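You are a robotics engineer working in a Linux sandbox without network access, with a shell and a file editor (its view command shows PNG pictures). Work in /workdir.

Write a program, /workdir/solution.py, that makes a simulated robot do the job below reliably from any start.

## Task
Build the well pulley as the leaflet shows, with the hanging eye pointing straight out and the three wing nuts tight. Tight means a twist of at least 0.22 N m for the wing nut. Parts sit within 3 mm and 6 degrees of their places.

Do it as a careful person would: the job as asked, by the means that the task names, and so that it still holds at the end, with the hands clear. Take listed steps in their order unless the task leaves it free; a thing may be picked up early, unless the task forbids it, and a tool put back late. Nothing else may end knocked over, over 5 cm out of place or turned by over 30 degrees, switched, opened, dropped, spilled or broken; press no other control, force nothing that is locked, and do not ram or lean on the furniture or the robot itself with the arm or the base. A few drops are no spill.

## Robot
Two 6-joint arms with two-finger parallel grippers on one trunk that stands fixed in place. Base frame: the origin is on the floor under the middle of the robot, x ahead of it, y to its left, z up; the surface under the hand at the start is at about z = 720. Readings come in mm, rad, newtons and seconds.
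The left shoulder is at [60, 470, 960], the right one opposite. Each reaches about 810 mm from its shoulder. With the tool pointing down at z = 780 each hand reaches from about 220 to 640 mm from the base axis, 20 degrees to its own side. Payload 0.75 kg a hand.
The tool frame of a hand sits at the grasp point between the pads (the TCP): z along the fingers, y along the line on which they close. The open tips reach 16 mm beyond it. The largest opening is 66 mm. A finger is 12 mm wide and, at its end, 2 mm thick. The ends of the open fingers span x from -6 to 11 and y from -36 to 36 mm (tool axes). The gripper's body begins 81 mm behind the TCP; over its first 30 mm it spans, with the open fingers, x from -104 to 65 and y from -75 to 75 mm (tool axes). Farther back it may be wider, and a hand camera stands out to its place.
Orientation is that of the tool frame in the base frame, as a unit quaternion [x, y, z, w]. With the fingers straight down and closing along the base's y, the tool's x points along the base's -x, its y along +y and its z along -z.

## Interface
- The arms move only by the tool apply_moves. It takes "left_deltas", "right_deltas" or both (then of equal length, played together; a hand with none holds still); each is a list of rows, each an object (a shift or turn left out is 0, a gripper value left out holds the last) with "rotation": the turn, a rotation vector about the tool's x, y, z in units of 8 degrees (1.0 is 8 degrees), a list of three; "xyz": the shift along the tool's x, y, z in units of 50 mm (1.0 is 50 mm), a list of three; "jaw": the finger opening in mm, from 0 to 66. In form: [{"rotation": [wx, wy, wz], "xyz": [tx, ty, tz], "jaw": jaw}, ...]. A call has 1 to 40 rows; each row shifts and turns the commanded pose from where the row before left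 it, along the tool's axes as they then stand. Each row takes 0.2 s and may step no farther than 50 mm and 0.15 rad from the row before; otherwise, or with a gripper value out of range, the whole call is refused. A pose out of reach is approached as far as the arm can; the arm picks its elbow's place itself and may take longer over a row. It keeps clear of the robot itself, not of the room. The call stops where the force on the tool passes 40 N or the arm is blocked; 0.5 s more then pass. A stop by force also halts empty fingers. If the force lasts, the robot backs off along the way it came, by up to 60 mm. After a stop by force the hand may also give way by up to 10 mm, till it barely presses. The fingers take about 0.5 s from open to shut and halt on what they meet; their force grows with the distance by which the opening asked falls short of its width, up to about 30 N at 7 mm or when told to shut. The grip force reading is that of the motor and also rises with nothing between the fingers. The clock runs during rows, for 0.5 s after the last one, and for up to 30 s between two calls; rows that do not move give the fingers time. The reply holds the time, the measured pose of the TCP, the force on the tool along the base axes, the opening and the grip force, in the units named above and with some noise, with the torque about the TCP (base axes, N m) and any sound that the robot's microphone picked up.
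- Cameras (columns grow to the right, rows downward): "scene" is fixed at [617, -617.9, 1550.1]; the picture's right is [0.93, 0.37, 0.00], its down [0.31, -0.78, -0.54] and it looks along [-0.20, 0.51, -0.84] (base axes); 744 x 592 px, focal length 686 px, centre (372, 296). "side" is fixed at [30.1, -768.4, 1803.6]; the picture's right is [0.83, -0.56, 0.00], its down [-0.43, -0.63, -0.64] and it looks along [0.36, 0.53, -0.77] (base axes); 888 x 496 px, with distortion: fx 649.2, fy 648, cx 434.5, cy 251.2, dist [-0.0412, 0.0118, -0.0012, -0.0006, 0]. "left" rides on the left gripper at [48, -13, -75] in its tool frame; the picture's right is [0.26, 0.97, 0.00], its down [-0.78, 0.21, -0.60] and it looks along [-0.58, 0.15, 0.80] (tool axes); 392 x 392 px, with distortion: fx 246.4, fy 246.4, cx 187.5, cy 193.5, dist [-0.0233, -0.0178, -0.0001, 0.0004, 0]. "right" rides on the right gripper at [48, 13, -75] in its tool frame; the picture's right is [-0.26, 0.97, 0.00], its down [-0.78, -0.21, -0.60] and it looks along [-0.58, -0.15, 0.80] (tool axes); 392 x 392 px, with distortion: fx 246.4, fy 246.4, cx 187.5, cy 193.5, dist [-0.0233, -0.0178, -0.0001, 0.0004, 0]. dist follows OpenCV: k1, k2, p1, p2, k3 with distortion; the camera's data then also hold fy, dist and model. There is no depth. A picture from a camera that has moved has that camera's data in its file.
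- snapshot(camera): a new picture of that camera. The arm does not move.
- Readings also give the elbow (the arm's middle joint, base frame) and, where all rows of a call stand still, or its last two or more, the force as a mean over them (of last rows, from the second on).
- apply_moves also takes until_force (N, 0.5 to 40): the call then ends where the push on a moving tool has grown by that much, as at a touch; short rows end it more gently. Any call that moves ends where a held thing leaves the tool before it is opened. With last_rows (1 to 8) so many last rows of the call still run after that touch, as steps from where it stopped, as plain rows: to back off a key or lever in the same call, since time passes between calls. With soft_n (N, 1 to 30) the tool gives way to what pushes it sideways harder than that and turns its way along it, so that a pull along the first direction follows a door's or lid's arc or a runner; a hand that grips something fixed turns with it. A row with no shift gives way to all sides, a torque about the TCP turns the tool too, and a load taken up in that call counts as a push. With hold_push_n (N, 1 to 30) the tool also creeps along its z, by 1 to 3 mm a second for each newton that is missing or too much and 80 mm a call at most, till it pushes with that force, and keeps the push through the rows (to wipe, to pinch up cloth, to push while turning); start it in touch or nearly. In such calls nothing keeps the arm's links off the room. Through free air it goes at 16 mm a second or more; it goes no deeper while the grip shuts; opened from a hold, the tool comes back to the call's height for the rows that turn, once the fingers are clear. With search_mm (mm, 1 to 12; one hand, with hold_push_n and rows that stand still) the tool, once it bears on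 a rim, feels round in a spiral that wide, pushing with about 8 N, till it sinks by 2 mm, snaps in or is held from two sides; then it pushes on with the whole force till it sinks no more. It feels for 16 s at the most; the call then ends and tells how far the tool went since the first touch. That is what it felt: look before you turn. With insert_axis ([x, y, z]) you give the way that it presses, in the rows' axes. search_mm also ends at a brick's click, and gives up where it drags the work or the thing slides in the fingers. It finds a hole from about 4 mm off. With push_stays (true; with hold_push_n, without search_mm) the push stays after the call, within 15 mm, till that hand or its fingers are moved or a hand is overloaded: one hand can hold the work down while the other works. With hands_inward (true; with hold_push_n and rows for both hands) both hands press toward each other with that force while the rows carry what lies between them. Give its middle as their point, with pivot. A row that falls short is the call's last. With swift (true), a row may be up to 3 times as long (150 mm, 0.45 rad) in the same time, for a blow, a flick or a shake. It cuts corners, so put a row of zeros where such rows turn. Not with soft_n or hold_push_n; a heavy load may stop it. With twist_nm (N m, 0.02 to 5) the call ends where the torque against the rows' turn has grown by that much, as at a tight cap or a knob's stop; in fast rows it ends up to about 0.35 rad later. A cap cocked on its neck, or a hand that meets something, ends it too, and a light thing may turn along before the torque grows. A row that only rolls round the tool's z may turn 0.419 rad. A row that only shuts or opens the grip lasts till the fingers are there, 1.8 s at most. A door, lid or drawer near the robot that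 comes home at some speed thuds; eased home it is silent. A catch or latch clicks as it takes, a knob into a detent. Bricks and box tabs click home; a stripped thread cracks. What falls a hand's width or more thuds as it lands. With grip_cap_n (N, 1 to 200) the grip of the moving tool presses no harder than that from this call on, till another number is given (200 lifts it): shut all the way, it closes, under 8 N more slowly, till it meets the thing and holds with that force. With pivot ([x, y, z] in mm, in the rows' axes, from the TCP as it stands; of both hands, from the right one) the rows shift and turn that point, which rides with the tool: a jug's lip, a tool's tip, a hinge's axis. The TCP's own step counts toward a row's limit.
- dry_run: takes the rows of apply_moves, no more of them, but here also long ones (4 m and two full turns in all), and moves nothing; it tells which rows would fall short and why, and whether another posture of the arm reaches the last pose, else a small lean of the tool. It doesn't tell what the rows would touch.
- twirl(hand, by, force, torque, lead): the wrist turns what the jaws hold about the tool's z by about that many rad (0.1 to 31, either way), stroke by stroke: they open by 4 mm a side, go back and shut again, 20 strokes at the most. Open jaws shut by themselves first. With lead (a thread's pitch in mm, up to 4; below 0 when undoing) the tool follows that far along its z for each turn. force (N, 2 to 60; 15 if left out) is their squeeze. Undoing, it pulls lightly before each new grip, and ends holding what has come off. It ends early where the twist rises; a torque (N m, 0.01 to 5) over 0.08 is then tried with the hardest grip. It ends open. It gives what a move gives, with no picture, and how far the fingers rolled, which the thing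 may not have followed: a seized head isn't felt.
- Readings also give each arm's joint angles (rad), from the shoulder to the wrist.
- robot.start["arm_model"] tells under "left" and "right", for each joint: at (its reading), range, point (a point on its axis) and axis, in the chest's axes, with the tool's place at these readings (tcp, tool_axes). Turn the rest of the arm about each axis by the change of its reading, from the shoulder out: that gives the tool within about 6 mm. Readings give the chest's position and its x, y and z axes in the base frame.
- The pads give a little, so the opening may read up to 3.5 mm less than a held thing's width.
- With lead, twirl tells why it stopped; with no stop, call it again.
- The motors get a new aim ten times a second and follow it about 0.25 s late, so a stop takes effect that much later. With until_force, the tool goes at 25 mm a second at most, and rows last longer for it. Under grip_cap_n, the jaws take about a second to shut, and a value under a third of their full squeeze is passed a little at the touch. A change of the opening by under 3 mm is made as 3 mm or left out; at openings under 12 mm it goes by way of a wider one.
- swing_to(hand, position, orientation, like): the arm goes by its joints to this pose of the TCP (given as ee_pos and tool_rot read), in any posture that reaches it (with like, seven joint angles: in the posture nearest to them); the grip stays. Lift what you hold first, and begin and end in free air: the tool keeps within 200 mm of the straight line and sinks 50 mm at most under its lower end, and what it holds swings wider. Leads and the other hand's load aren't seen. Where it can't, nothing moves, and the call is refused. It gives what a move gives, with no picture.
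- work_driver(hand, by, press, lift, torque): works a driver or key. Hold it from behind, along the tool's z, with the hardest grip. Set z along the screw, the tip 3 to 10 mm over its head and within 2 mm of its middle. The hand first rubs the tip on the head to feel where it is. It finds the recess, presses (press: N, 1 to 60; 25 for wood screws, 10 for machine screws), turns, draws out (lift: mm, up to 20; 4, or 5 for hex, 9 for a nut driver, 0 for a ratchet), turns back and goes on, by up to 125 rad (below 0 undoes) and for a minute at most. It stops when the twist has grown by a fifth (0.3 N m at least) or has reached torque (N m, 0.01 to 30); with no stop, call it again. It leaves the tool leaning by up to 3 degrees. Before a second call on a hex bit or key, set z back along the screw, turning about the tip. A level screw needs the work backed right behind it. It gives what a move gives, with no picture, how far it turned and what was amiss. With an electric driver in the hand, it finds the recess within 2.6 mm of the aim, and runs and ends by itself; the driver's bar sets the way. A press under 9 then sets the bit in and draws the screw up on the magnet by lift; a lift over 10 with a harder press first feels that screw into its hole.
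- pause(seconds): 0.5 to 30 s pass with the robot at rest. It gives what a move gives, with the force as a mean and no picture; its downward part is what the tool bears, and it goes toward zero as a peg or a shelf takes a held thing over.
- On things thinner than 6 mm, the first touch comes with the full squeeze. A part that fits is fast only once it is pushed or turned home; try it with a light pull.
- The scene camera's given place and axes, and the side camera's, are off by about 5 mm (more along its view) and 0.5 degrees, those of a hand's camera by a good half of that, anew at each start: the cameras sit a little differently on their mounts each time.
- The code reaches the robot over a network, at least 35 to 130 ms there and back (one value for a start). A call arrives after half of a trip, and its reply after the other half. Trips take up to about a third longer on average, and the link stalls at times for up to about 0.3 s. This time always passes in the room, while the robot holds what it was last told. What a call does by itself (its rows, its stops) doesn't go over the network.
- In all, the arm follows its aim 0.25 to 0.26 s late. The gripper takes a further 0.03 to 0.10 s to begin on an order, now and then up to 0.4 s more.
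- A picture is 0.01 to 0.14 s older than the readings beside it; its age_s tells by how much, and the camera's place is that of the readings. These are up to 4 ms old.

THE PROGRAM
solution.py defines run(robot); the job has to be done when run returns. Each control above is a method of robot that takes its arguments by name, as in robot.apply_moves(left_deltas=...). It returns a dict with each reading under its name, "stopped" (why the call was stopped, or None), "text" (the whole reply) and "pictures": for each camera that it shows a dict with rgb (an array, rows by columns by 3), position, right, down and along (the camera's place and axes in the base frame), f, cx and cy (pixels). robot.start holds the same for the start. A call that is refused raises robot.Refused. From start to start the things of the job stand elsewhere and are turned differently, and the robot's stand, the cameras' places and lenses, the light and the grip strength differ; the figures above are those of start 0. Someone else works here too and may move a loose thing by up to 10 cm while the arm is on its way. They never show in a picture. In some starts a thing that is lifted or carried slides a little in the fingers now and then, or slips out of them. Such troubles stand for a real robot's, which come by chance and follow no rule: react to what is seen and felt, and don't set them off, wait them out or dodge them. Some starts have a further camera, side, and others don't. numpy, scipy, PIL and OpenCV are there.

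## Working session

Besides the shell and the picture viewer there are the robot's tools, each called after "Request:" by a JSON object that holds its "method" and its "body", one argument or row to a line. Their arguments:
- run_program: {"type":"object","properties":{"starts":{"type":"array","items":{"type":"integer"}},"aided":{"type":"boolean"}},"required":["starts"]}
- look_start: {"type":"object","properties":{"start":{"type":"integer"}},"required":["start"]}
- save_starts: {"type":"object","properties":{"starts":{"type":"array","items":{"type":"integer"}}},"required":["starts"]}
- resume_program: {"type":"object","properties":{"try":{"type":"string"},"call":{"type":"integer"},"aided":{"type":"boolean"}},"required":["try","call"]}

Start 0 reads:
time: 0.0
left_ee_pos: [347.4, 69.9, 993.9]
left_tool_rot: [0.001, 1.0, 0.006, -0.003]
left_ft_force: [-0.7, -0.6, 0.5]
left_wrist_torque: [0.04, 0.02, -0.02]
left_grip_width: 65.9
left_finger_force: 0.0
left_joint angles: [0.949, 0.496, 0.0, 1.082, -0.002, 1.576, 0.948]
left_elbow: [174.0, 311.1, 1196.0]
right_ee_pos: [410.7, -335.9, 960.0]
right_tool_rot: [0.0, 1.0, -0.001, -0.005]
right_ft_force: [-0.1, -0.8, -0.4]
right_wrist_torque: [0.0, -0.03, 0.03]
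right_grip_width: 65.9
right_finger_force: 0.0
right_joint angles: [0.365, 0.11, 0.0, 1.773, 0.002, 1.271, 0.361]
right_elbow: [145.9, -436.9, 1251.9]
chest position: [-0.2, 0.1, 960.1]
chest axes: [[1.0, -0.0002, 0.0], [0.0002, 1.0, 0.0], [0.0, 0.0, 1.0]]
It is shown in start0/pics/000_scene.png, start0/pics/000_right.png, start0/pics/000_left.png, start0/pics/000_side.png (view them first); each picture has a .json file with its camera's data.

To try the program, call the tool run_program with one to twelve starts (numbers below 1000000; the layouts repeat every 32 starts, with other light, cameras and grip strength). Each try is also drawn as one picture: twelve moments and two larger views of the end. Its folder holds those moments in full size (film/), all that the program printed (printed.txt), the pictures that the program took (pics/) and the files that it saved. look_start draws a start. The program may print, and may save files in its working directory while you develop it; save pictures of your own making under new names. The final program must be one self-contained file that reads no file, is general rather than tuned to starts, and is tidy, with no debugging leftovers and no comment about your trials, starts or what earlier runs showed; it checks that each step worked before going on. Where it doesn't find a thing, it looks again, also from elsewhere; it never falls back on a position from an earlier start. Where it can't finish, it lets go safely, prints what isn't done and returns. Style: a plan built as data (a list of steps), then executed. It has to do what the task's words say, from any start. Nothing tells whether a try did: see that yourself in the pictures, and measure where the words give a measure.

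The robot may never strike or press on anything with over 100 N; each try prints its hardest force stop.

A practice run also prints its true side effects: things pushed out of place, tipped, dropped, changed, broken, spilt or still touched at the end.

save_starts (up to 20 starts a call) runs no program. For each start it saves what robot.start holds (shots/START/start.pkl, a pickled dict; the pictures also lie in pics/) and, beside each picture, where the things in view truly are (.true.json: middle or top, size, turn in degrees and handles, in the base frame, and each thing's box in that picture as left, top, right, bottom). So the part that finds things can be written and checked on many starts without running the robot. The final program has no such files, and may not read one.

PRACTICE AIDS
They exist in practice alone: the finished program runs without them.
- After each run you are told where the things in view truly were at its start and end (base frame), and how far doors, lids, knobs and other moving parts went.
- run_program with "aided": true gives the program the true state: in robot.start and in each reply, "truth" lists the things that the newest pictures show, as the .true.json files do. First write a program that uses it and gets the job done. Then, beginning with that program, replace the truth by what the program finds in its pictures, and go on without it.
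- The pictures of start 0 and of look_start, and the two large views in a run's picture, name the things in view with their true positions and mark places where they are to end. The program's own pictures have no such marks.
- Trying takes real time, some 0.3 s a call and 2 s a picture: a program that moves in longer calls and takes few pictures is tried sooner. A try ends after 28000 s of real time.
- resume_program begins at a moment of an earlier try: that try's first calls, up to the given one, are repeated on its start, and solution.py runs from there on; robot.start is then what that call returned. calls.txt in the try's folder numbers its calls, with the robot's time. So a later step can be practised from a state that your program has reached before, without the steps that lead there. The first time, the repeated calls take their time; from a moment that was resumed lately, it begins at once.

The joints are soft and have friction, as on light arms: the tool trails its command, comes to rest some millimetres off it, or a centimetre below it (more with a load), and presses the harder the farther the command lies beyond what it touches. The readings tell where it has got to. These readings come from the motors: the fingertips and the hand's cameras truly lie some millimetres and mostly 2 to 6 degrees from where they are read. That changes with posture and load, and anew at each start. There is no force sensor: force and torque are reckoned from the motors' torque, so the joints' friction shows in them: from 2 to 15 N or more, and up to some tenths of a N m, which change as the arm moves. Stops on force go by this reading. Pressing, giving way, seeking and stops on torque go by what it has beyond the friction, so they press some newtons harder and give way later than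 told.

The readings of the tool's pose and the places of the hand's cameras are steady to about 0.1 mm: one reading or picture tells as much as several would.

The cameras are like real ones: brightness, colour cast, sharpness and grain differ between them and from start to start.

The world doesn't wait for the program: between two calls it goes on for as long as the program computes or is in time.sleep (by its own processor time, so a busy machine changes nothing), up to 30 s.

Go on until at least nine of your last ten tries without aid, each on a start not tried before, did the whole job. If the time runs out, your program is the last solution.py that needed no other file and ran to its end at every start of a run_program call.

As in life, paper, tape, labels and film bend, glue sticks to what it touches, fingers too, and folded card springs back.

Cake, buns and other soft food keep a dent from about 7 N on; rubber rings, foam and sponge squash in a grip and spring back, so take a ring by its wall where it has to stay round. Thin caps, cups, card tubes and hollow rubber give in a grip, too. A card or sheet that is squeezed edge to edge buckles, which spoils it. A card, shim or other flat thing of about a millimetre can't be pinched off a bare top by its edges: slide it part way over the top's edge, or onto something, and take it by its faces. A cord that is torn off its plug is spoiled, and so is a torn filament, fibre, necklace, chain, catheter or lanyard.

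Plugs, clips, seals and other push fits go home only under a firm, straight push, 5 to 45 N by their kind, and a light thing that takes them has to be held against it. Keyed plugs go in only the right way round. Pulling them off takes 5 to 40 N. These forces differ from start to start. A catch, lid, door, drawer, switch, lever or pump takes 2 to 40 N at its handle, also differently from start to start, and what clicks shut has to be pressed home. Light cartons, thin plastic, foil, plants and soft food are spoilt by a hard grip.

```bash
cd /workdir; ls -laR . | head -60; cat start0/pics/*.json; nproc; free -g; python3 -V
```

```text
.:
total 16
drwxr-xr-x  4 agent agent 4096 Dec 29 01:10 .
drwxr-xr-x 22 root  root  4096 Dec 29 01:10 ..
drwxr-xr-x  2 agent agent 4096 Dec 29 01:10 pics
drwxr-xr-x  3 agent agent 4096 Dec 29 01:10 start0

./pics:
total 8
drwxr-xr-x 2 agent agent 4096 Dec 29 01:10 .
drwxr-xr-x 4 agent agent 4096 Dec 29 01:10 ..

./start0:
total 12
drwxr-xr-x 3 agent agent 4096 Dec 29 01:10 .
drwxr-xr-x 4 agent agent 4096 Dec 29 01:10 ..
drwxr-xr-x 2 agent agent 4096 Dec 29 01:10 pics

./start0/pics:
total 1728
drwxr-xr-x 2 agent agent   4096 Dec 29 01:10 .
drwxr-xr-x 3 agent agent   4096 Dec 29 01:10 ..
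-rw-r--r-- 1 agent agent    274 Jan  1  1970 000_left.json
-rw-r--r-- 1 agent agent 215023 Jan  1  1970 000_left.png
-rw-r--r-- 1 agent agent    279 Jan  1  1970 000_right.json
-rw-r--r-- 1 agent agent 236090 Jan  1  1970 000_right.png
-rw-r--r-- 1 agent agent    196 Jan  1  1970 000_scene.json
-rw-r--r-- 1 agent agent 683229 Jan  1  1970 000_scene.png
-rw-r--r-- 1 agent agent    276 Jan  1  1970 000_side.json
-rw-r--r-- 1 agent agent 605647 Jan  1  1970 000_side.png
{"position": [300.0, 55.7, 1068.5], "right": [-0.2555, 0.9667, 0.0131], "down": [0.7786, 0.1977, 0.5957], "along": [0.5733, 0.1623, -0.8031], "f": 246.4, "cx": 187.5, "cy": 193.5, "fy": 246.4, "dist": [-0.0233, -0.0178, -0.0001, 0.0004, 0], "model": "radial", "age_s": 0.05}{"position": [363.7, -322.7, 1035.0], "right": [0.2552, 0.9669, -0.0038], "down": [0.7823, -0.2042, 0.5886], "along": [0.5683, -0.1532, -0.8084], "f": 246.4, "cx": 187.5, "cy": 193.5, "fy": 246.4, "dist": [-0.0233, -0.0178, -0.0001, 0.0004, 0], "model": "radial", "age_s": 0.027}{"position": [617.0, -617.9, 1550.1], "right": [0.9309, 0.3653, 0.0], "down": [0.3065, -0.7813, -0.5438], "along": [-0.1986, 0.5062, -0.8392], "f": 686.3, "cx": 372.0, "cy": 296.0, "age_s": 0.036}{"position": [30.1, -768.4, 1803.6], "right": [0.8252, -0.5649, 0.0], "down": [-0.4346, -0.6349, -0.6388], "along": [0.3609, 0.5271, -0.7694], "f": 649.2, "cx": 434.5, "cy": 251.2, "fy": 648.0, "dist": [-0.0412, 0.0118, -0.0012, -0.0006, 0], "model": "radial", "age_s": 0.045}2
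               total        used        free      shared  buff/cache   available
Mem:               3           0           3           0           0           3
Swap:              0           0           0
Python 3.13.15
```

View /workdir/start0/pics/000_scene.png

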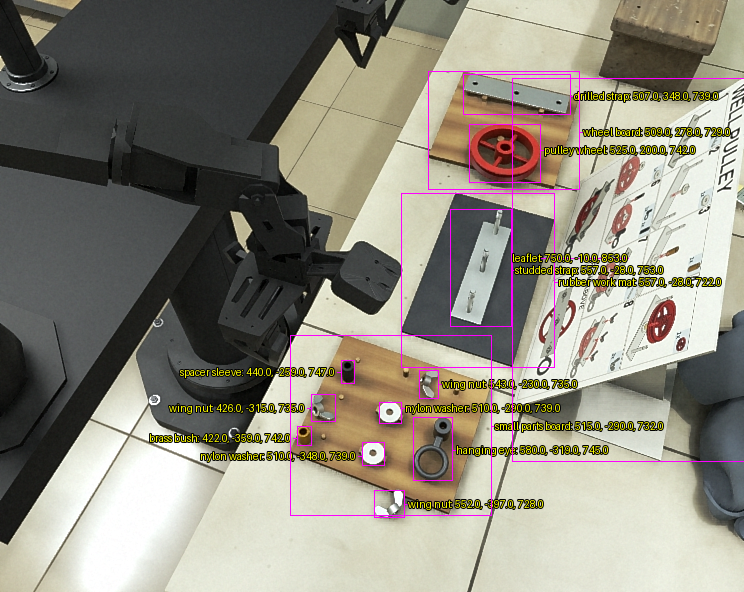

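View /workdir/start0/pics/000_right.png

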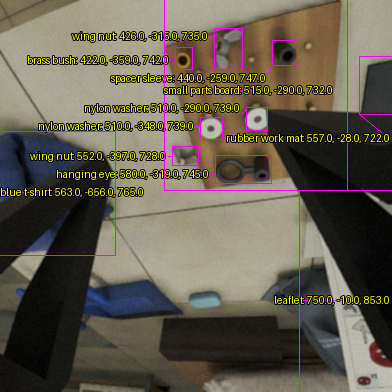

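View /workdir/start0/pics/000_left.png

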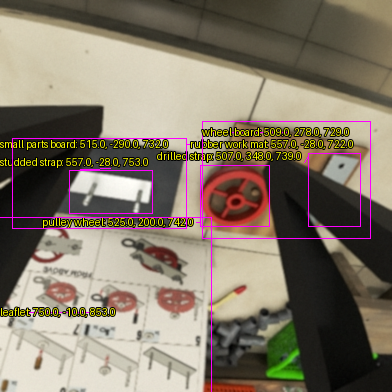

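View /workdir/start0/pics/000_side.png

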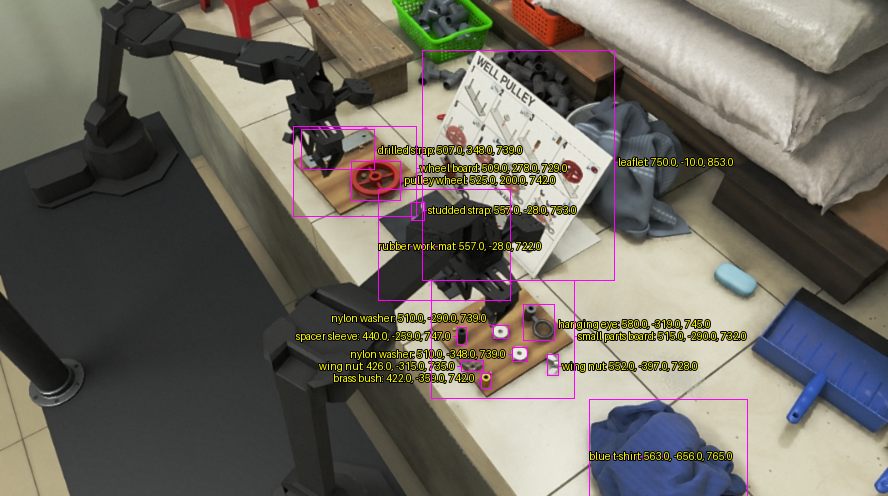

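Request:
{"method": "save_starts", "body": {
  "starts": [0,1,2,3,4,5,6,7,8,9,10,11,12,13,14,15]
}}

```text
shots/0: start.pkl, pics/000_scene.true.json, pics/000_right.true.json, pics/000_left.true.json, pics/000_side.true.json
shots/1: start.pkl, pics/000_scene.true.json, pics/000_right.true.json, pics/000_left.true.json, pics/000_side.true.json
shots/2: start.pkl, pics/000_scene.true.json, pics/000_right.true.json, pics/000_left.true.json, pics/000_side.true.json
shots/3: start.pkl, pics/000_scene.true.json, pics/000_right.true.json, pics/000_left.true.json, pics/000_side.true.json
shots/4: start.pkl, pics/000_scene.true.json, pics/000_right.true.json, pics/000_left.true.json, pics/000_side.true.json
shots/5: start.pkl, pics/000_scene.true.json, pics/000_right.true.json, pics/000_left.true.json, pics/000_side.true.json
shots/6: start.pkl, pics/000_scene.true.json, pics/000_right.true.json, pics/000_left.true.json, pics/000_side.true.json
shots/7: start.pkl, pics/000_scene.true.json, pics/000_right.true.json, pics/000_left.true.json, pics/000_side.true.json
shots/8: start.pkl, pics/000_scene.true.json, pics/000_right.true.json, pics/000_left.true.json, pics/000_side.true.json
shots/9: start.pkl, pics/000_scene.true.json, pics/000_right.true.json, pics/000_left.true.json, pics/000_side.true.json
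shots/10: start.pkl, pics/000_scene.true.json, pics/000_right.true.json, pics/000_left.true.json, pics/000_side.true.json
shots/11: start.pkl, pics/000_scene.true.json, pics/000_right.true.json, pics/000_left.true.json, pics/000_side.true.json
shots/12: start.pkl, pics/000_scene.true.json, pics/000_right.true.json, pics/000_left.true.json, pics/000_side.true.json
shots/13: start.pkl, pics/000_scene.true.json, pics/000_right.true.json, pics/000_left.true.json, pics/000_side.true.json
shots/14: start.pkl, pics/000_scene.true.json, pics/000_right.true.json, pics/000_left.true.json, pics/000_side.true.json
shots/15: start.pkl, pics/000_scene.true.json, pics/000_right.true.json, pics/000_left.true.json, pics/000_side.true.json
```

Request:
{"method": "save_starts", "body": {
  "starts": [16,17,18,19,20,21,22,23,24,25,26,27,28,29,30,31]
}}

```text
shots/16: start.pkl, pics/000_scene.true.json, pics/000_right.true.json, pics/000_left.true.json, pics/000_side.true.json
shots/17: start.pkl, pics/000_scene.true.json, pics/000_right.true.json, pics/000_left.true.json, pics/000_side.true.json
shots/18: start.pkl, pics/000_scene.true.json, pics/000_right.true.json, pics/000_left.true.json, pics/000_side.true.json
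shots/19: start.pkl, pics/000_scene.true.json, pics/000_right.true.json, pics/000_left.true.json, pics/000_side.true.json
shots/20: start.pkl, pics/000_scene.true.json, pics/000_right.true.json, pics/000_left.true.json, pics/000_side.true.json
shots/21: start.pkl, pics/000_scene.true.json, pics/000_right.true.json, pics/000_left.true.json, pics/000_side.true.json
shots/22: start.pkl, pics/000_scene.true.json, pics/000_right.true.json, pics/000_left.true.json, pics/000_side.true.json
shots/23: start.pkl, pics/000_scene.true.json, pics/000_right.true.json, pics/000_left.true.json, pics/000_side.true.json
shots/24: start.pkl, pics/000_scene.true.json, pics/000_right.true.json, pics/000_left.true.json, pics/000_side.true.json
shots/25: start.pkl, pics/000_scene.true.json, pics/000_right.true.json, pics/000_left.true.json, pics/000_side.true.json
shots/26: start.pkl, pics/000_scene.true.json, pics/000_right.true.json, pics/000_left.true.json, pics/000_side.true.json
shots/27: start.pkl, pics/000_scene.true.json, pics/000_right.true.json, pics/000_left.true.json, pics/000_side.true.json
shots/28: start.pkl, pics/000_scene.true.json, pics/000_right.true.json, pics/000_left.true.json, pics/000_side.true.json
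shots/29: start.pkl, pics/000_scene.true.json, pics/000_right.true.json, pics/000_left.true.json, pics/000_side.true.json
shots/30: start.pkl, pics/000_scene.true.json, pics/000_right.true.json, pics/000_left.true.json, pics/000_side.true.json
shots/31: start.pkl, pics/000_scene.true.json, pics/000_right.true.json, pics/000_left.true.json, pics/000_side.true.json
```

```bash
cd /workdir; ls -R shots/0 shots/1; python3 -c "
import json
d=json.load(open('shots/0/pics/000_scene.true.json'))
print(type(d))
for x in (d if isinstance(d,list) else d.items()): print(x)
import pickle
s=pickle.load(open('shots/0/start.pkl','rb'))
for k,v in s.items():
    if k=='pictures':
        for c,p in v.items(): print(c,{a:(b if a!='rgb' else b.shape) for a,b in p.items()})
    else: print(k,':',v)
"; pip list 2>/dev/null
```

```text
shots/0:
pics
start.pkl

shots/0/pics:
000_left.json
000_left.png
000_left.true.json
000_right.json
000_right.png
000_right.true.json
000_scene.json
000_scene.png
000_scene.true.json
000_side.json
000_side.png
000_side.true.json

shots/1:
pics
start.pkl

shots/1/pics:
000_left.json
000_left.png
000_left.true.json
000_right.json
000_right.png
000_right.true.json
000_scene.json
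000_scene.png
000_scene.true.json
000_side.json
000_side.png
000_side.true.json
<class 'dict'>
('time_s', 0.0)
('things', [{'name': 'studded strap', 'centre': [557.0, -28.0, 753.0], 'size': [180.0, 44.0, 55.0], 'yaw': -89.0, 'tilt': 0, 'foot_top_z': [725.0, 780.0], 'box': [450, 209, 511, 326]}, {'name': 'nylon washer', 'centre': [510.0, -290.0, 739.0], 'size': [28.0, 28.0, 4.0], 'yaw': -90.0, 'tilt': 0, 'foot_top_z': [737.0, 741.0], 'box': [379, 402, 401, 423]}, {'name': 'nylon washer', 'centre': [510.0, -348.0, 739.0], 'size': [28.0, 28.0, 4.0], 'yaw': -90.0, 'tilt': 0, 'foot_top_z': [737.0, 741.0], 'box': [362, 442, 384, 465]}, {'name': 'brass bush', 'centre': [422.0, -359.0, 742.0], 'size': [16.0, 16.0, 27.0], 'yaw': -79.0, 'tilt': 0, 'foot_top_z': [729.0, 756.0], 'box': [297, 426, 311, 445]}, {'name': 'pulley wheel', 'centre': [525.0, 200.0, 742.0], 'size': [112.0, 112.0, 26.0], 'yaw': -145.0, 'tilt': 0, 'foot_top_z': [729.0, 755.0], 'box': [469, 124, 540, 182]}, {'name': 'spacer sleeve', 'centre': [440.0, -259.0, 747.0], 'size': [16.0, 16.0, 35.0], 'yaw': -121.0, 'tilt': 0, 'foot_top_z': [729.0, 764.0], 'box': [341, 360, 354, 383]}, {'name': 'hanging eye', 'centre': [580.0, -319.0, 745.0], 'size': [78.0, 48.0, 35.0], 'yaw': -90.0, 'tilt': 5, 'foot_top_z': [724.0, 766.0], 'box': [413, 417, 452, 480]}, {'name': 'drilled strap', 'centre': [507.0, 348.0, 739.0], 'size': [180.0, 44.0, 4.0], 'yaw': 2.0, 'tilt': 0, 'foot_top_z': [737.0, 741.0], 'box': [463, 74, 570, 114]}, {'name': 'wing nut', 'centre': [543.0, -230.0, 735.0], 'size': [40.0, 16.0, 20.0], 'yaw': 98.0, 'tilt': 117, 'foot_top_z': [723.0, 747.0], 'box': [419, 370, 438, 398]}, {'name': 'wing nut', 'centre': [552.0, -397.0, 728.0], 'size': [40.0, 16.0, 20.0], 'yaw': -124.0, 'tilt': 90, 'foot_top_z': [714.0, 741.0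], 'box': [374, 490, 404, 517]}, {'name': 'wing nut', 'centre': [426.0, -315.0, 735.0], 'size': [40.0, 16.0, 20.0], 'yaw': 144.0, 'tilt': 117, 'foot_top_z': [723.0, 747.0], 'box': [311, 394, 335, 421]}, {'name': 'small parts board', 'centre': [515.0, -290.0, 732.0], 'size': [180.0, 210.0, 25.0], 'yaw': -90.0, 'tilt': 0, 'foot_top_z': [720.0, 745.0], 'box': [290, 335, 491, 515]}, {'name': 'rubber work mat', 'centre': [557.0, -28.0, 722.0], 'size': [270.0, 160.0, 5.0], 'yaw': -89.0, 'tilt': 0, 'foot_top_z': [720.0, 725.0], 'box': [401, 193, 554, 367]}, {'name': 'wheel board', 'centre': [509.0, 278.0, 729.0], 'size': [220.0, 210.0, 19.0], 'yaw': -88.0, 'tilt': 0, 'foot_top_z': [720.0, 739.0], 'box': [428, 71, 579, 189]}, {'name': 'blue t-shirt', 'centre': [563.0, -656.0, 765.0], 'corners': [[644.0, -561.0, 725.0], [518.0, -538.0, 730.0], [476.0, -741.0, 788.0], [658.0, -759.0, 735.0]], 'top_z': 861.0, 'own_corners': [[663.0, -700.0, 722.0], [630.0, -681.0, 721.0], [660.0, -616.0, 750.0], [660.0, -631.0, 724.0]], 'lies_open': 0.12, 'neck': [505.0, -634.0, 798.0]}, {'name': 'leaflet', 'centre': [750.0, -10.0, 853.0], 'size': [420.0, 193.0, 265.0], 'yaw': -90.0, 'tilt': 0, 'foot_top_z': [720.0, 985.0], 'box': [512, 78, 744, 461]}])
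stopped : None
text : time: 0.0
left_ee_pos: [347.4, 69.9, 993.9]
left_tool_rot: [0.001, 1.0, 0.006, -0.003]
left_ft_force: [-0.7, -0.6, 0.5]
left_wrist_torque: [0.04, 0.02, -0.02]
left_grip_width: 65.9
left_finger_force: 0.0
left_joint angles: [0.949, 0.496, 0.0, 1.082, -0.002, 1.576, 0.948]
left_elbow: [174.0, 311.1, 1196.0]
right_ee_pos: [410.7, -335.9, 960.0]
right_tool_rot: [0.0, 1.0, -0.001, -0.005]
right_ft_force: [-0.1, -0.8, -0.4]
right_wrist_torque: [0.0, -0.03, 0.03]
right_grip_width: 65.9
right_finger_force: 0.0
right_joint angles: [0.365, 0.11, 0.0, 1.773, 0.002, 1.271, 0.361]
right_elbow: [145.9, -436.9, 1251.9]
chest position: [-0.2, 0.1, 960.1]
chest axes: [[1.0, -0.0002, 0.0], [0.0002, 1.0, 0.0], [0.0, 0.0, 1.0]]
time : 0.0
left_ee_pos : [347.4, 69.9, 993.9]
left_tool_rot : [0.001, 1.0, 0.006, -0.003]
left_ft_force : [-0.7, -0.6, 0.5]
left_wrist_torque : [0.04, 0.02, -0.02]
left_grip_width : 65.9
left_finger_force : 0.0
left_joint angles : [0.949, 0.496, 0.0, 1.082, -0.002, 1.576, 0.948]
left_elbow : [174.0, 311.1, 1196.0]
right_ee_pos : [410.7, -335.9, 960.0]
right_tool_rot : [0.0, 1.0, -0.001, -0.005]
right_ft_force : [-0.1, -0.8, -0.4]
right_wrist_torque : [0.0, -0.03, 0.03]
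right_grip_width : 65.9
right_finger_force : 0.0
right_joint angles : [0.365, 0.11, 0.0, 1.773, 0.002, 1.271, 0.361]
right_elbow : [145.9, -436.9, 1251.9]
chest position : [-0.2, 0.1, 960.1]
chest axes : [[1.0, -0.0002, 0.0], [0.0002, 1.0, 0.0], [0.0, 0.0, 1.0]]
scene {'position': array([ 617. , -617.9, 1550.1]), 'right': array([0.9309, 0.3653, 0.    ]), 'down': array([ 0.3065, -0.7813, -0.5438]), 'along': array([-0.1986,  0.5062, -0.8392]), 'f': 686.3, 'cx': 372.0, 'cy': 296.0, 'age_s': 0.036, 'rgb': (592, 744, 3)}
right {'position': array([ 363.7, -322.7, 1035. ]), 'right': array([ 0.2552,  0.9669, -0.0038]), 'down': array([ 0.7823, -0.2042,  0.5886]), 'along': array([ 0.5683, -0.1532, -0.8084]), 'f': 246.4, 'cx': 187.5, 'cy': 193.5, 'fy': 246.4, 'dist': array([-0.0233, -0.0178, -0.0001,  0.0004,  0.    ]), 'model': 'radial', 'age_s': 0.027, 'rgb': (392, 392, 3)}
left {'position': array([ 300. ,   55.7, 1068.5]), 'right': array([-0.2555,  0.9667,  0.0131]), 'down': array([0.7786, 0.1977, 0.5957]), 'along': array([ 0.5733,  0.1623, -0.8031]), 'f': 246.4, 'cx': 187.5, 'cy': 193.5, 'fy': 246.4, 'dist': array([-0.0233, -0.0178, -0.0001,  0.0004,  0.    ]), 'model': 'radial', 'age_s': 0.05, 'rgb': (392, 392, 3)}
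side {'position': array([  30.1, -768.4, 1803.6]), 'right': array([ 0.8252, -0.5649,  0.    ]), 'down': array([-0.4346, -0.6349, -0.6388]), 'along': array([ 0.3609,  0.5271, -0.7694]), 'f': 649.2, 'cx': 434.5, 'cy': 251.2, 'fy': 648.0, 'dist': array([-0.0412,  0.0118, -0.0012, -0.0006,  0.    ]), 'model': 'radial', 'age_s': 0.045, 'rgb': (496, 888, 3)}
arm_model : {'left': {'at': [0.94911, 0.4955, 0.0, 1.0821, -0.00227, 1.57673, 0.94736], 'range': [[-3.05433, 3.05433], [-1.81514, 1.22173], [0.0, 0.0], [0.03491, 3.10669], [-3.05433, 3.05433], [-1.8326, 2.19911], [-3.05433, 3.05433]], 'point': [[60.0, 470.0, -48.0], [60.0, 470.0, 0.0], [60.0, 470.0, 0.0], [173.6, 311.5, 235.6], [290.1, 148.9, 234.2], [348.3, 67.6, 233.5], [347.7, 68.8, 128.8]], 'axis': [[0.0, 0.0, -1.0], [0.8129, 0.5825, 0.0], [0.0, 0.0, 0.0], [0.8129, 0.5825, 0.0], [-0.5825, 0.8128, 0.0069], [0.8129, 0.5825, 0.0022], [0.0057, -0.0117, 0.9999]], 'slides': [False, False, False, False, False, False, False], 'tcp': [347.3, 70.0, 33.8], 'tool_axes': [[-1.0, 0.0009, 0.0049], [0.001, 0.9999, 0.0117], [-0.0049, 0.0117, -0.9999]]}, 'right': {'at': [0.36408, 0.11013, 0.0, 1.77256, 0.00244, 1.2706, 0.36181], 'range': [[-3.05433, 3.05433], [-1.81514, 1.22173], [0.0, 0.0], [0.03491, 3.10669], [-3.05433, 3.05433], [-1.8326, 2.19911], [-3.05433, 3.05433]], 'point': [[60.0, -470.0, -48.1], [60.0, -470.0, 0.0], [60.0, -470.0, 0.0], [146.1, -437.2, 291.6], [324.0, -369.4, 230.3], [412.9, -335.5, 199.6], [411.7, -335.7, 94.9]], 'axis': [[0.0, 0.0, 1.0], [-0.3561, 0.9345, 0.0], [0.0, 0.0, 0.0], [-0.3561, 0.9345, 0.0], [0.8894, 0.3389, -0.3068], [-0.3554, 0.9347, 0.0024], [-0.0117, -0.0019, -0.9999]], 'slides': [False, False, False, False, False, False, False], 'tcp': [410.7, -335.9, -0.1], 'tool_axes': [[-0.9999, -0.0006, 0.0109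], [-0.0006, 1.0, -0.0019], [-0.0109, -0.0019, -0.9999]]}}
```

```bash
cd /workdir; python3 -c "
import json
for s in range(32):
    d=json.load(open(f'shots/{s}/pics/000_scene.true.json'))
    print('---',s)
    for x in d['things']:
        if 'size' in x: print('  ',x['name'],x['centre'],x['size'],x['yaw'],x['tilt'],x['foot_top_z'])
        else: print('  ',x['name'],x['centre'])
" > truth_all.txt; sed -n 1,110p truth_all.txt; python3 -c "
import numpy, scipy, cv2, PIL; print(numpy.__version__, scipy.__version__, cv2.__version__, PIL.__version__)
import pkgutil; print([m.name for m in pkgutil.iter_modules() if 'site-packages' in str(m.module_finder)])"; which gcc g++ cc
```

```text
--- 0
   studded strap [557.0, -28.0, 753.0] [180.0, 44.0, 55.0] -89.0 0 [725.0, 780.0]
   nylon washer [510.0, -290.0, 739.0] [28.0, 28.0, 4.0] -90.0 0 [737.0, 741.0]
   nylon washer [510.0, -348.0, 739.0] [28.0, 28.0, 4.0] -90.0 0 [737.0, 741.0]
   brass bush [422.0, -359.0, 742.0] [16.0, 16.0, 27.0] -79.0 0 [729.0, 756.0]
   pulley wheel [525.0, 200.0, 742.0] [112.0, 112.0, 26.0] -145.0 0 [729.0, 755.0]
   spacer sleeve [440.0, -259.0, 747.0] [16.0, 16.0, 35.0] -121.0 0 [729.0, 764.0]
   hanging eye [580.0, -319.0, 745.0] [78.0, 48.0, 35.0] -90.0 5 [724.0, 766.0]
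   drilled strap [507.0, 348.0, 739.0] [180.0, 44.0, 4.0] 2.0 0 [737.0, 741.0]
   wing nut [543.0, -230.0, 735.0] [40.0, 16.0, 20.0] 98.0 117 [723.0, 747.0]
   wing nut [552.0, -397.0, 728.0] [40.0, 16.0, 20.0] -124.0 90 [714.0, 741.0]
   wing nut [426.0, -315.0, 735.0] [40.0, 16.0, 20.0] 144.0 117 [723.0, 747.0]
   small parts board [515.0, -290.0, 732.0] [180.0, 210.0, 25.0] -90.0 0 [720.0, 745.0]
   rubber work mat [557.0, -28.0, 722.0] [270.0, 160.0, 5.0] -89.0 0 [720.0, 725.0]
   wheel board [509.0, 278.0, 729.0] [220.0, 210.0, 19.0] -88.0 0 [720.0, 739.0]
   blue t-shirt [563.0, -656.0, 765.0]
   leaflet [750.0, -10.0, 853.0] [420.0, 193.0, 265.0] -90.0 0 [720.0, 985.0]
--- 1
   studded strap [439.0, -83.0, 753.0] [180.0, 44.0, 55.0] -100.0 0 [725.0, 780.0]
   nylon washer [410.0, -340.0, 739.0] [28.0, 28.0, 4.0] -90.0 0 [737.0, 741.0]
   nylon washer [410.0, -398.0, 739.0] [28.0, 28.0, 4.0] -90.0 0 [737.0, 741.0]
   brass bush [295.0, -377.0, 728.0] [16.0, 16.0, 27.0] 105.0 90 [718.0, 738.0]
   pulley wheel [421.0, 166.0, 742.0] [112.0, 112.0, 26.0] -90.0 0 [729.0, 755.0]
   spacer sleeve [439.0, -283.0, 747.0] [16.0, 16.0, 35.0] -172.0 0 [729.0, 764.0]
   hanging eye [518.0, -406.0, 736.0] [78.0, 48.0, 35.0] 156.0 5 [715.0, 757.0]
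   drilled strap [422.0, 281.0, 739.0] [180.0, 44.0, 4.0] 0.0 0 [737.0, 741.0]
   wing nut [331.0, -275.0, 735.0] [40.0, 16.0, 20.0] -73.0 117 [723.0, 747.0]
   wing nut [329.0, -451.0, 726.0] [40.0, 16.0, 20.0] -20.0 117 [714.0, 738.0]
   wing nut [498.0, -331.0, 735.0] [40.0, 16.0, 20.0] 159.0 117 [723.0, 747.0]
   small parts board [415.0, -340.0, 732.0] [180.0, 210.0, 25.0] -90.0 0 [720.0, 745.0]
   rubber work mat [439.0, -83.0, 722.0] [270.0, 160.0, 5.0] -100.0 0 [720.0, 725.0]
   wheel board [422.0, 211.0, 729.0] [220.0, 210.0, 19.0] -90.0 0 [720.0, 739.0]
   leaflet [650.0, -60.0, 853.0] [420.0, 193.0, 265.0] -90.0 0 [720.0, 985.0]
--- 2
   studded strap [565.0, -25.0, 753.0] [180.0, 44.0, 55.0] -90.0 0 [725.0, 780.0]
   nylon washer [510.0, -290.0, 739.0] [28.0, 28.0, 4.0] -90.0 0 [737.0, 741.0]
   nylon washer [510.0, -348.0, 739.0] [28.0, 28.0, 4.0] -90.0 0 [737.0, 741.0]
   brass bush [635.0, -219.0, 728.0] [16.0, 16.0, 27.0] -91.0 90 [718.0, 738.0]
   pulley wheel [536.0, 215.0, 742.0] [112.0, 112.0, 26.0] -161.0 0 [729.0, 755.0]
   spacer sleeve [638.0, -265.0, 728.0] [16.0, 16.0, 35.0] -93.0 90 [718.0, 738.0]
   hanging eye [594.0, -400.0, 733.0] [78.0, 48.0, 35.0] 176.0 19 [702.0, 764.0]
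   drilled strap [493.0, 327.0, 739.0] [180.0, 44.0, 4.0] 10.0 0 [737.0, 741.0]
   wing nut [407.0, -227.0, 730.0] [40.0, 16.0, 20.0] -85.0 163 [718.0, 742.0]
   wing nut [609.0, -320.0, 735.0] [40.0, 16.0, 20.0] -105.0 117 [723.0, 747.0]
   wing nut [489.0, -401.0, 726.0] [40.0, 16.0, 20.0] -17.0 117 [714.0, 738.0]
   small parts board [515.0, -290.0, 732.0] [180.0, 210.0, 25.0] -90.0 0 [720.0, 745.0]
   rubber work mat [565.0, -25.0, 722.0] [270.0, 160.0, 5.0] -90.0 0 [720.0, 725.0]
   wheel board [505.0, 258.0, 729.0] [220.0, 210.0, 19.0] -80.0 0 [720.0, 739.0]
   leaflet [750.0, -10.0, 853.0] [420.0, 193.0, 265.0] -90.0 0 [720.0, 985.0]
   blue t-shirt [563.0, -656.0, 765.0]
--- 3
   studded strap [422.0, -42.0, 753.0] [180.0, 44.0, 55.0] -90.0 0 [725.0, 780.0]
   nylon washer [410.0, -290.0, 739.0] [28.0, 28.0, 4.0] -90.0 0 [737.0, 741.0]
   nylon washer [410.0, -348.0, 739.0] [28.0, 28.0, 4.0] -90.0 0 [737.0, 741.0]
   brass bush [311.0, -229.0, 742.0] [16.0, 16.0, 27.0] -142.0 0 [729.0, 756.0]
   pulley wheel [428.0, 240.0, 742.0] [112.0, 112.0, 26.0] 96.0 0 [729.0, 755.0]
   spacer sleeve [356.0, -245.0, 747.0] [16.0, 16.0, 35.0] -4.0 0 [729.0, 764.0]
   hanging eye [480.0, -319.0, 745.0] [78.0, 48.0, 35.0] -90.0 5 [724.0, 766.0]
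   drilled strap [397.0, 351.0, 739.0] [180.0, 44.0, 4.0] 3.0 0 [737.0, 741.0]
   wing nut [537.0, -236.0, 726.0] [40.0, 16.0, 20.0] 99.0 117 [714.0, 738.0]
   wing nut [343.0, -290.0, 739.0] [40.0, 16.0, 20.0] -90.0 0 [729.0, 749.0]
   wing nut [343.0, -348.0, 739.0] [40.0, 16.0, 20.0] -90.0 0 [729.0, 749.0]
   rubber work mat [422.0, -42.0, 722.0] [270.0, 160.0, 5.0] -90.0 0 [720.0, 725.0]
   small parts board [415.0, -290.0, 732.0] [180.0, 210.0, 25.0] -90.0 0 [720.0, 745.0]
   leaflet [650.0, -10.0, 853.0] [420.0, 193.0, 265.0] -90.0 0 [720.0, 985.0]
   wheel board [401.0, 281.0, 729.0] [220.0, 210.0, 19.0] -87.0 0 [720.0, 739.0]
   blue t-shirt [464.0, -656.0, 765.0]
--- 4
   studded strap [554.0, -31.0, 753.0] [180.0, 44.0, 55.0] -90.0 0 [725.0, 780.0]
   nylon washer [510.0, -290.0, 739.0] [28.0, 28.0, 4.0] -90.0 0 [737.0, 741.0]
   nylon washer [510.0, -348.0, 739.0] [28.0, 28.0, 4.0] -90.0 0 [737.0, 741.0]
   brass bush [399.0, -178.0, 728.0] [16.0, 16.0, 27.0] 25.0 90 [718.0, 738.0]
   pulley wheel [531.0, 213.0, 742.0] [112.0, 112.0, 26.0] -90.0 0 [729.0, 755.0]
   spacer sleeve [595.0, -250.0, 747.0] [16.0, 16.0, 35.0] -110.0 0 [729.0, 764.0]
   hanging eye [580.0, -319.0, 745.0] [78.0, 48.0, 35.0] -90.0 5 [724.0, 766.0]
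   drilled strap [531.0, 328.0, 739.0] [180.0, 44.0, 4.0] 0.0 0 [737.0, 741.0]
   wing nut [454.0, -219.0, 735.0] [40.0, 16.0, 20.0] -163.0 117 [723.0, 747.0]
   wing nut [443.0, -290.0, 739.0] [40.0, 16.0, 20.0] -90.0 0 [729.0, 749.0]
   wing nut [443.0, -348.0, 739.0] [40.0, 16.0, 20.0] -90.0 0 [729.0, 749.0]
   small parts board [515.0, -290.0, 732.0] [180.0, 210.0, 25.0] -90.0 0 [720.0, 745.0]
   rubber work mat [554.0, -31.0, 722.0] [270.0, 160.0, 5.0] -90.0 0 [720.0, 725.0]
   blue t-shirt [564.0, -656.0, 765.0]
   wheel board [531.0, 258.0, 729.0] [220.0, 210.0, 19.0] -90.0 0 [720.0, 739.0]
   leaflet [750.0, -10.0, 853.0] [420.0, 193.0, 265.0] -90.0 0 [720.0, 985.0]
--- 5
   studded strap [515.0, -25.0, 753.0] [180.0, 44.0, 55.0] -90.0 0 [725.0, 780.0]
   nylon washer [453.0, -288.0, 739.0] [28.0, 28.0, 4.0] -85.0 0 [737.0, 741.0]
   nylon washer [459.0, -345.0, 739.0] [28.0, 28.0, 4.0] -85.0 0 [737.0, 741.0]
   brass bush [425.0, -245.0, 742.0] [16.0, 16.0, 27.0] -108.0 0 [729.0, 756.0]
   pulley wheel [472.0, 234.0, 742.0] [112.0, 112.0, 26.0] -88.0 0 [729.0, 755.0]
   spacer sleeve [476.0, -202.0, 747.0] [16.0, 16.0, 35.0] 20.0 0 [729.0, 764.0]
   hanging eye [526.0, -310.0, 745.0] [78.0, 48.0, 35.0] -85.0 5 [724.0, 766.0]
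   drilled strap [468.0, 349.0, 739.0] [180.0, 44.0, 4.0] 2.0 0 [737.0, 741.0]
   wing nut [399.0, -197.0, 730.0] [40.0, 16.0, 20.0] -172.0 163 [718.0, 742.0]
   wing nut [387.0, -294.0, 739.0] [40.0, 16.0, 20.0] -85.0 0 [729.0, 749.0]
   wing nut [392.0, -351.0, 739.0] [40.0, 16.0, 20.0] -85.0 0 [729.0, 749.0]
   small parts board [458.0, -287.0, 732.0] [180.0, 210.0, 25.0] -85.0 0 [720.0, 745.0]
   rubber work mat [515.0, -25.0, 722.0] [270.0, 160.0, 5.0] -90.0 0 [720.0, 725.0]
   wheel board [470.0, 279.0, 729.0] [220.0, 210.0, 19.0] -88.0 0 [720.0, 739.0]
--- 6
   studded strap [441.0, -82.0, 753.0] [180.0, 44.0, 55.0] -90.0 0 [725.0, 780.0]
   nylon washer [392.0, -344.0, 739.0] [28.0, 28.0, 4.0] -87.0 0 [737.0, 741.0]
   nylon washer [395.0, -402.0, 739.0] [28.0, 28.0, 4.0] -87.0 0 [737.0, 741.0]
   brass bush [529.0, -293.0, 733.0] [16.0, 16.0, 27.0] -158.0 0 [720.0, 747.0]
   pulley wheel [422.0, 135.0, 742.0] [112.0, 112.0, 26.0] 76.0 0 [729.0, 755.0]
   spacer sleeve [344.0, -236.0, 728.0] [16.0, 16.0, 35.0] -177.0 90 [716.0, 739.0]
   hanging eye [498.0, -430.0, 733.0] [78.0, 48.0, 35.0] 29.0 19 [702.0, 764.0]
   drilled strap [429.0, 288.0, 739.0] [180.0, 44.0, 4.0] -5.0 0 [737.0, 741.0]
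   wing nut [303.0, -250.0, 728.0] [40.0, 16.0, 20.0] -84.0 89 [714.0, 742.0]
   wing nut [325.0, -348.0, 739.0] [40.0, 16.0, 20.0] -87.0 0 [729.0, 749.0]
2.3.5 1.16.1 4.12.0 12.3.0
['OpenGL', 'PIL', 'absl', 'etils', 'fsspec', 'glfw', 'importlib_resources', 'mujoco', 'numpy', 'scipy', 'typing_extensions', 'zipp']which: no gcc in (/usr/local/sbin:/usr/local/bin:/usr/sbin:/usr/bin:/sbin:/bin)
which: no g++ in (/usr/local/sbin:/usr/local/bin:/usr/sbin:/usr/bin:/sbin:/bin)
which: no cc in (/usr/local/sbin:/usr/local/bin:/usr/sbin:/usr/bin:/sbin:/bin)
```

```bash
cd /workdir; mkdir -p tmp; python3 -c "
from PIL import Image
import pickle
ims=[]
for s in range(12):
    st=pickle.load(open(f'shots/{s}/start.pkl','rb'))
    ims.append(Image.fromarray(st['scene']['rgb']))
W=Image.new('RGB',(744*3,592*2))
for i in range(6): W.paste(ims[i],((i%3)*744,(i//3)*592))
W.save('tmp/m0.png')
for i in range(6): W.paste(ims[6+i],((i%3)*744,(i//3)*592))
W.save('tmp/m1.png')
for s in range(32):
    st=pickle.load(open(f'shots/{s}/start.pkl','rb'))
    print(s,[ (k,st[k]['rgb'].shape, st[k]['f'],st[k]['position'].tolist()) for k in ('scene','side') if k in st], st['left']['f'],st['right']['f'], st['left']['rgb'].shape, st['chest position'], st['left_ee_pos'],st['right_ee_pos'])
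"
```

```text
Traceback (most recent call last):
  File "<string>", line 7, in <module>
    ims.append(Image.fromarray(st['scene']['rgb']))
                               ~~^^^^^^^^^
KeyError: 'scene'
```

```bash
cd /workdir; mkdir -p tmp; python3 -c "
from PIL import Image
import pickle
ims=[]
for s in range(32):
    st=pickle.load(open(f'shots/{s}/start.pkl','rb'))
    if s==0: print(st.keys())
    p=st['pictures']
    ims.append(Image.fromarray(p['scene']['rgb']))
    print(s,[ (k,p[k]['rgb'].shape[:2], p[k]['f'],p[k]['position'].tolist()) for k in ('scene','side') if k in p], p['left']['f'],p['right']['f'], p['left']['rgb'].shape[:2], st['chest position'], st['left_ee_pos'],st['right_ee_pos'])
W=Image.new('RGB',(744*3,592*2))
for k in range(5):
    for i in range(6): W.paste(ims[k*6+i],((i%3)*744,(i//3)*592))
    W.save(f'tmp/m{k}.png')
"
```

```text
dict_keys(['stopped', 'text', 'time', 'left_ee_pos', 'left_tool_rot', 'left_ft_force', 'left_wrist_torque', 'left_grip_width', 'left_finger_force', 'left_joint angles', 'left_elbow', 'right_ee_pos', 'right_tool_rot', 'right_ft_force', 'right_wrist_torque', 'right_grip_width', 'right_finger_force', 'right_joint angles', 'right_elbow', 'chest position', 'chest axes', 'pictures', 'arm_model'])
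0 [('scene', (592, 744), 686.3, [617.0, -617.9, 1550.1]), ('side', (496, 888), 649.2, [30.1, -768.4, 1803.6])] 246.4 246.4 (392, 392) [-0.2, 0.1, 960.1] [347.4, 69.9, 993.9] [410.7, -335.9, 960.0]
1 [('scene', (592, 744), 675.7, [901.9, -516.9, 1449.6]), ('side', (496, 888), 649.2, [-286.3, -896.4, 2209.0])] 246.4 246.4 (392, 392) [-0.1, 0.3, 960.1] [288.3, -27.1, 985.6] [296.2, -341.6, 967.4]
2 [('scene', (592, 744), 763.1, [874.5, -322.8, 1649.7]), ('side', (496, 888), 649.2, [13.4, -670.3, 1932.4])] 246.4 246.4 (392, 392) [-0.1, 0.0, 960.0] [354.3, -0.9, 971.2] [424.3, -308.7, 992.5]
3 [('scene', (592, 744), 813.3, [-174.5, -514.4, 1345.3]), ('side', (496, 888), 584.3, [875.1, -526.5, 1345.1])] 246.4 246.4 (392, 392) [-0.0, 0.1, 960.1] [351.8, 36.5, 968.0] [365.2, -354.2, 1022.5]
4 [('scene', (592, 744), 639.4, [223.0, 673.7, 1373.1]), ('side', (496, 888), 563.1, [632.3, -704.6, 1372.9])] 246.4 246.4 (392, 392) [-0.0, -0.1, 960.1] [354.3, 7.1, 974.4] [450.3, -380.7, 977.0]
5 [('scene', (592, 744), 813.3, [-121.5, -716.1, 1753.0]), ('side', (496, 888), 545.5, [765.9, -606.1, 1386.0])] 246.4 246.4 (392, 392) [-0.0, -0.1, 959.8] [288.4, 29.1, 1046.1] [324.8, -325.0, 1019.6]
6 [('scene', (592, 744), 813.3, [1050.9, -609.5, 1798.8]), ('side', (496, 888), 649.2, [-182.2, 701.3, 1799.1])] 246.4 246.4 (392, 392) [-0.1, 0.0, 960.1] [284.8, -50.1, 935.2] [313.3, -369.2, 1027.7]
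7 [('scene', (592, 744), 813.3, [-55.4, 465.1, 1920.3]), ('side', (496, 888), 488.4, [665.1, 424.1, 1636.8])] 246.4 246.4 (392, 392) [0.1, 0.1, 959.9] [289.2, -1.7, 936.1] [373.0, -421.7, 1046.3]
8 [('scene', (592, 744), 659.0, [176.6, 760.9, 1358.2]), ('side', (496, 888), 578.8, [980.9, 512.8, 1358.2])] 246.4 246.4 (392, 392) [-0.2, 0.0, 959.9] [352.7, 34.3, 1025.8] [384.0, -276.2, 973.8]
9 [('scene', (592, 744), 671.0, [113.3, 701.7, 1381.0]), ('side', (496, 888), 649.2, [957.7, 64.3, 1561.7])] 246.4 246.4 (392, 392) [0.0, 0.0, 959.9] [347.6, 67.6, 1033.9] [340.4, -243.1, 1003.0]
10 [('scene', (592, 744), 661.3, [892.6, 331.8, 1504.0]), ('side', (496, 888), 649.2, [-127.2, 563.7, 1909.0])] 246.4 246.4 (392, 392) [0.1, -0.1, 959.9] [289.0, -12.9, 936.2] [360.4, -474.3, 987.4]
11 [('scene', (592, 744), 626.6, [791.9, 285.1, 1607.7]), ('side', (496, 888), 649.2, [-137.1, -666.7, 1880.2])] 246.4 246.4 (392, 392) [-0.0, -0.1, 960.1] [290.0, -4.4, 1045.4] [358.5, -334.2, 1025.0]
12 [('scene', (592, 744), 595.6, [681.7, 596.6, 1560.4]), ('side', (496, 888), 649.2, [33.7, -545.3, 1920.3])] 246.4 246.4 (392, 392) [0.2, -0.0, 959.9] [348.0, 63.8, 970.1] [317.6, -156.5, 1054.7]
13 [('scene', (592, 744), 762.6, [167.0, -511.2, 1633.9]), ('side', (496, 888), 607.4, [1018.2, 288.4, 1417.7])] 246.4 246.4 (392, 392) [0.1, 0.0, 960.2] [290.8, -1.0, 1056.1] [385.9, -300.7, 979.5]
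14 [('scene', (592, 744), 719.4, [860.5, -261.0, 1576.4]), ('side', (496, 888), 649.2, [-178.4, -624.6, 1849.1])] 246.4 246.4 (392, 392) [-0.0, -0.0, 959.9] [289.5, -10.5, 989.6] [353.8, -393.9, 1058.6]
15 [('scene', (592, 744), 813.3, [-198.4, -421.2, 1437.0]), ('side', (496, 888), 540.5, [78.9, 766.6, 1436.7])] 246.4 246.4 (392, 392) [0.1, 0.2, 960.0] [339.4, 99.9, 1004.5] [320.7, -149.1, 1059.0]
16 [('scene', (592, 744), 697.4, [943.4, -489.0, 1424.0]), ('side', (496, 888), 649.2, [-458.2, -1259.0, 1790.8])] 246.4 246.4 (392, 392) [-0.2, 0.1, 959.9] [289.1, -2.2, 936.3] [354.5, -455.4, 1011.9]
17 [('scene', (592, 744), 696.6, [1105.4, 123.6, 1543.3]), ('side', (496, 888), 649.2, [-32.8, -759.9, 1787.9])] 246.4 246.4 (392, 392) [0.1, 0.1, 960.0] [346.1, 71.8, 969.2] [383.9, -274.3, 962.9]
18 [('scene', (592, 744), 611.0, [662.5, 641.5, 1463.4]), ('side', (496, 888), 549.4, [246.6, -208.6, 1743.1])] 246.4 246.4 (392, 392) [-0.0, 0.0, 960.0] [354.1, 0.7, 981.9] [433.6, -374.0, 1027.0]
19 [('scene', (592, 744), 704.5, [865.4, 152.8, 1578.4]), ('side', (496, 888), 649.2, [63.4, -632.5, 1578.4])] 246.4 246.4 (392, 392) [0.0, -0.3, 959.9] [287.3, -32.7, 935.5] [350.8, -381.2, 968.8]
20 [('scene', (592, 744), 645.4, [775.8, 614.1, 1412.7]), ('side', (496, 888), 649.2, [-101.3, 767.4, 1827.3])] 246.4 246.4 (392, 392) [0.0, -0.2, 960.1] [338.3, 103.8, 979.7] [358.2, -216.0, 1055.2]
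21 [('scene', (592, 744), 618.5, [599.7, 604.5, 1470.9]), ('side', (496, 888), 649.2, [-376.3, -710.8, 1691.7])] 246.4 246.4 (392, 392) [-0.0, -0.0, 960.0] [289.0, 4.2, 936.5] [405.0, -392.8, 1066.4]
22 [('scene', (592, 744), 621.0, [823.1, 281.5, 1598.9]), ('side', (496, 888), 649.2, [-198.6, -901.0, 1571.4])] 246.4 246.4 (392, 392) [-0.0, 0.0, 960.0] [289.0, 19.7, 1037.6] [376.9, -389.2, 989.4]
23 [('scene', (592, 744), 623.4, [836.1, 591.9, 1404.9]), ('side', (496, 888), 580.0, [234.8, -712.4, 1404.9])] 246.4 246.4 (392, 392) [-0.1, -0.0, 960.1] [350.5, 46.9, 967.2] [343.9, -310.7, 1054.1]
24 [('scene', (592, 744), 691.9, [172.0, -759.8, 1329.8]), ('side', (496, 888), 471.7, [760.1, 442.2, 1553.7])] 246.4 246.4 (392, 392) [-0.1, 0.1, 959.9] [349.3, 59.0, 1035.9] [412.8, -381.8, 1032.9]
25 [('scene', (592, 744), 813.3, [-21.2, -364.1, 1541.8]), ('side', (496, 888), 649.2, [1062.8, -213.9, 1448.7])] 246.4 246.4 (392, 392) [-0.1, -0.2, 960.0] [345.8, 74.7, 1003.4] [383.1, -257.0, 1014.6]
26 [('scene', (592, 744), 741.7, [879.7, 352.6, 1540.1]), ('side', (496, 888), 622.1, [0.8, -434.1, 1539.9])] 246.4 246.4 (392, 392) [0.2, -0.0, 960.0] [350.6, 48.8, 982.9] [410.4, -288.9, 1010.4]
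27 [('scene', (592, 744), 813.3, [1172.1, 495.2, 1718.9]), ('side', (496, 888), 649.2, [-98.1, -762.5, 1718.8])] 246.4 246.4 (392, 392) [0.2, -0.0, 960.0] [353.2, 6.8, 1011.9] [424.8, -386.6, 1000.6]
28 [('scene', (592, 744), 681.4, [905.0, 582.4, 1433.8]), ('side', (496, 888), 584.7, [123.6, 143.4, 1749.7])] 246.4 246.4 (392, 392) [-0.1, -0.0, 960.0] [341.5, 93.9, 1037.7] [413.3, -252.5, 1011.1]
29 [('scene', (592, 744), 669.3, [862.8, -634.3, 1404.4]), ('side', (496, 888), 649.2, [-0.6, -807.2, 1856.6])] 246.4 246.4 (392, 392) [-0.0, -0.1, 960.0] [354.2, 6.6, 992.3] [371.8, -429.6, 979.9]
30 [('scene', (592, 744), 813.3, [-60.6, -1076.5, 1526.1]), ('side', (496, 888), 570.9, [905.9, 472.4, 1351.6])] 246.4 246.4 (392, 392) [-0.1, -0.1, 959.9] [354.2, -7.4, 974.7] [365.9, -378.2, 1034.8]
31 [('scene', (592, 744), 659.5, [883.7, 180.7, 1580.6]), ('side', (496, 888), 649.2, [-478.9, -876.8, 2132.0])] 246.4 246.4 (392, 392) [0.2, 0.1, 960.1] [354.1, -3.1, 974.1] [364.8, -413.9, 1027.5]
```

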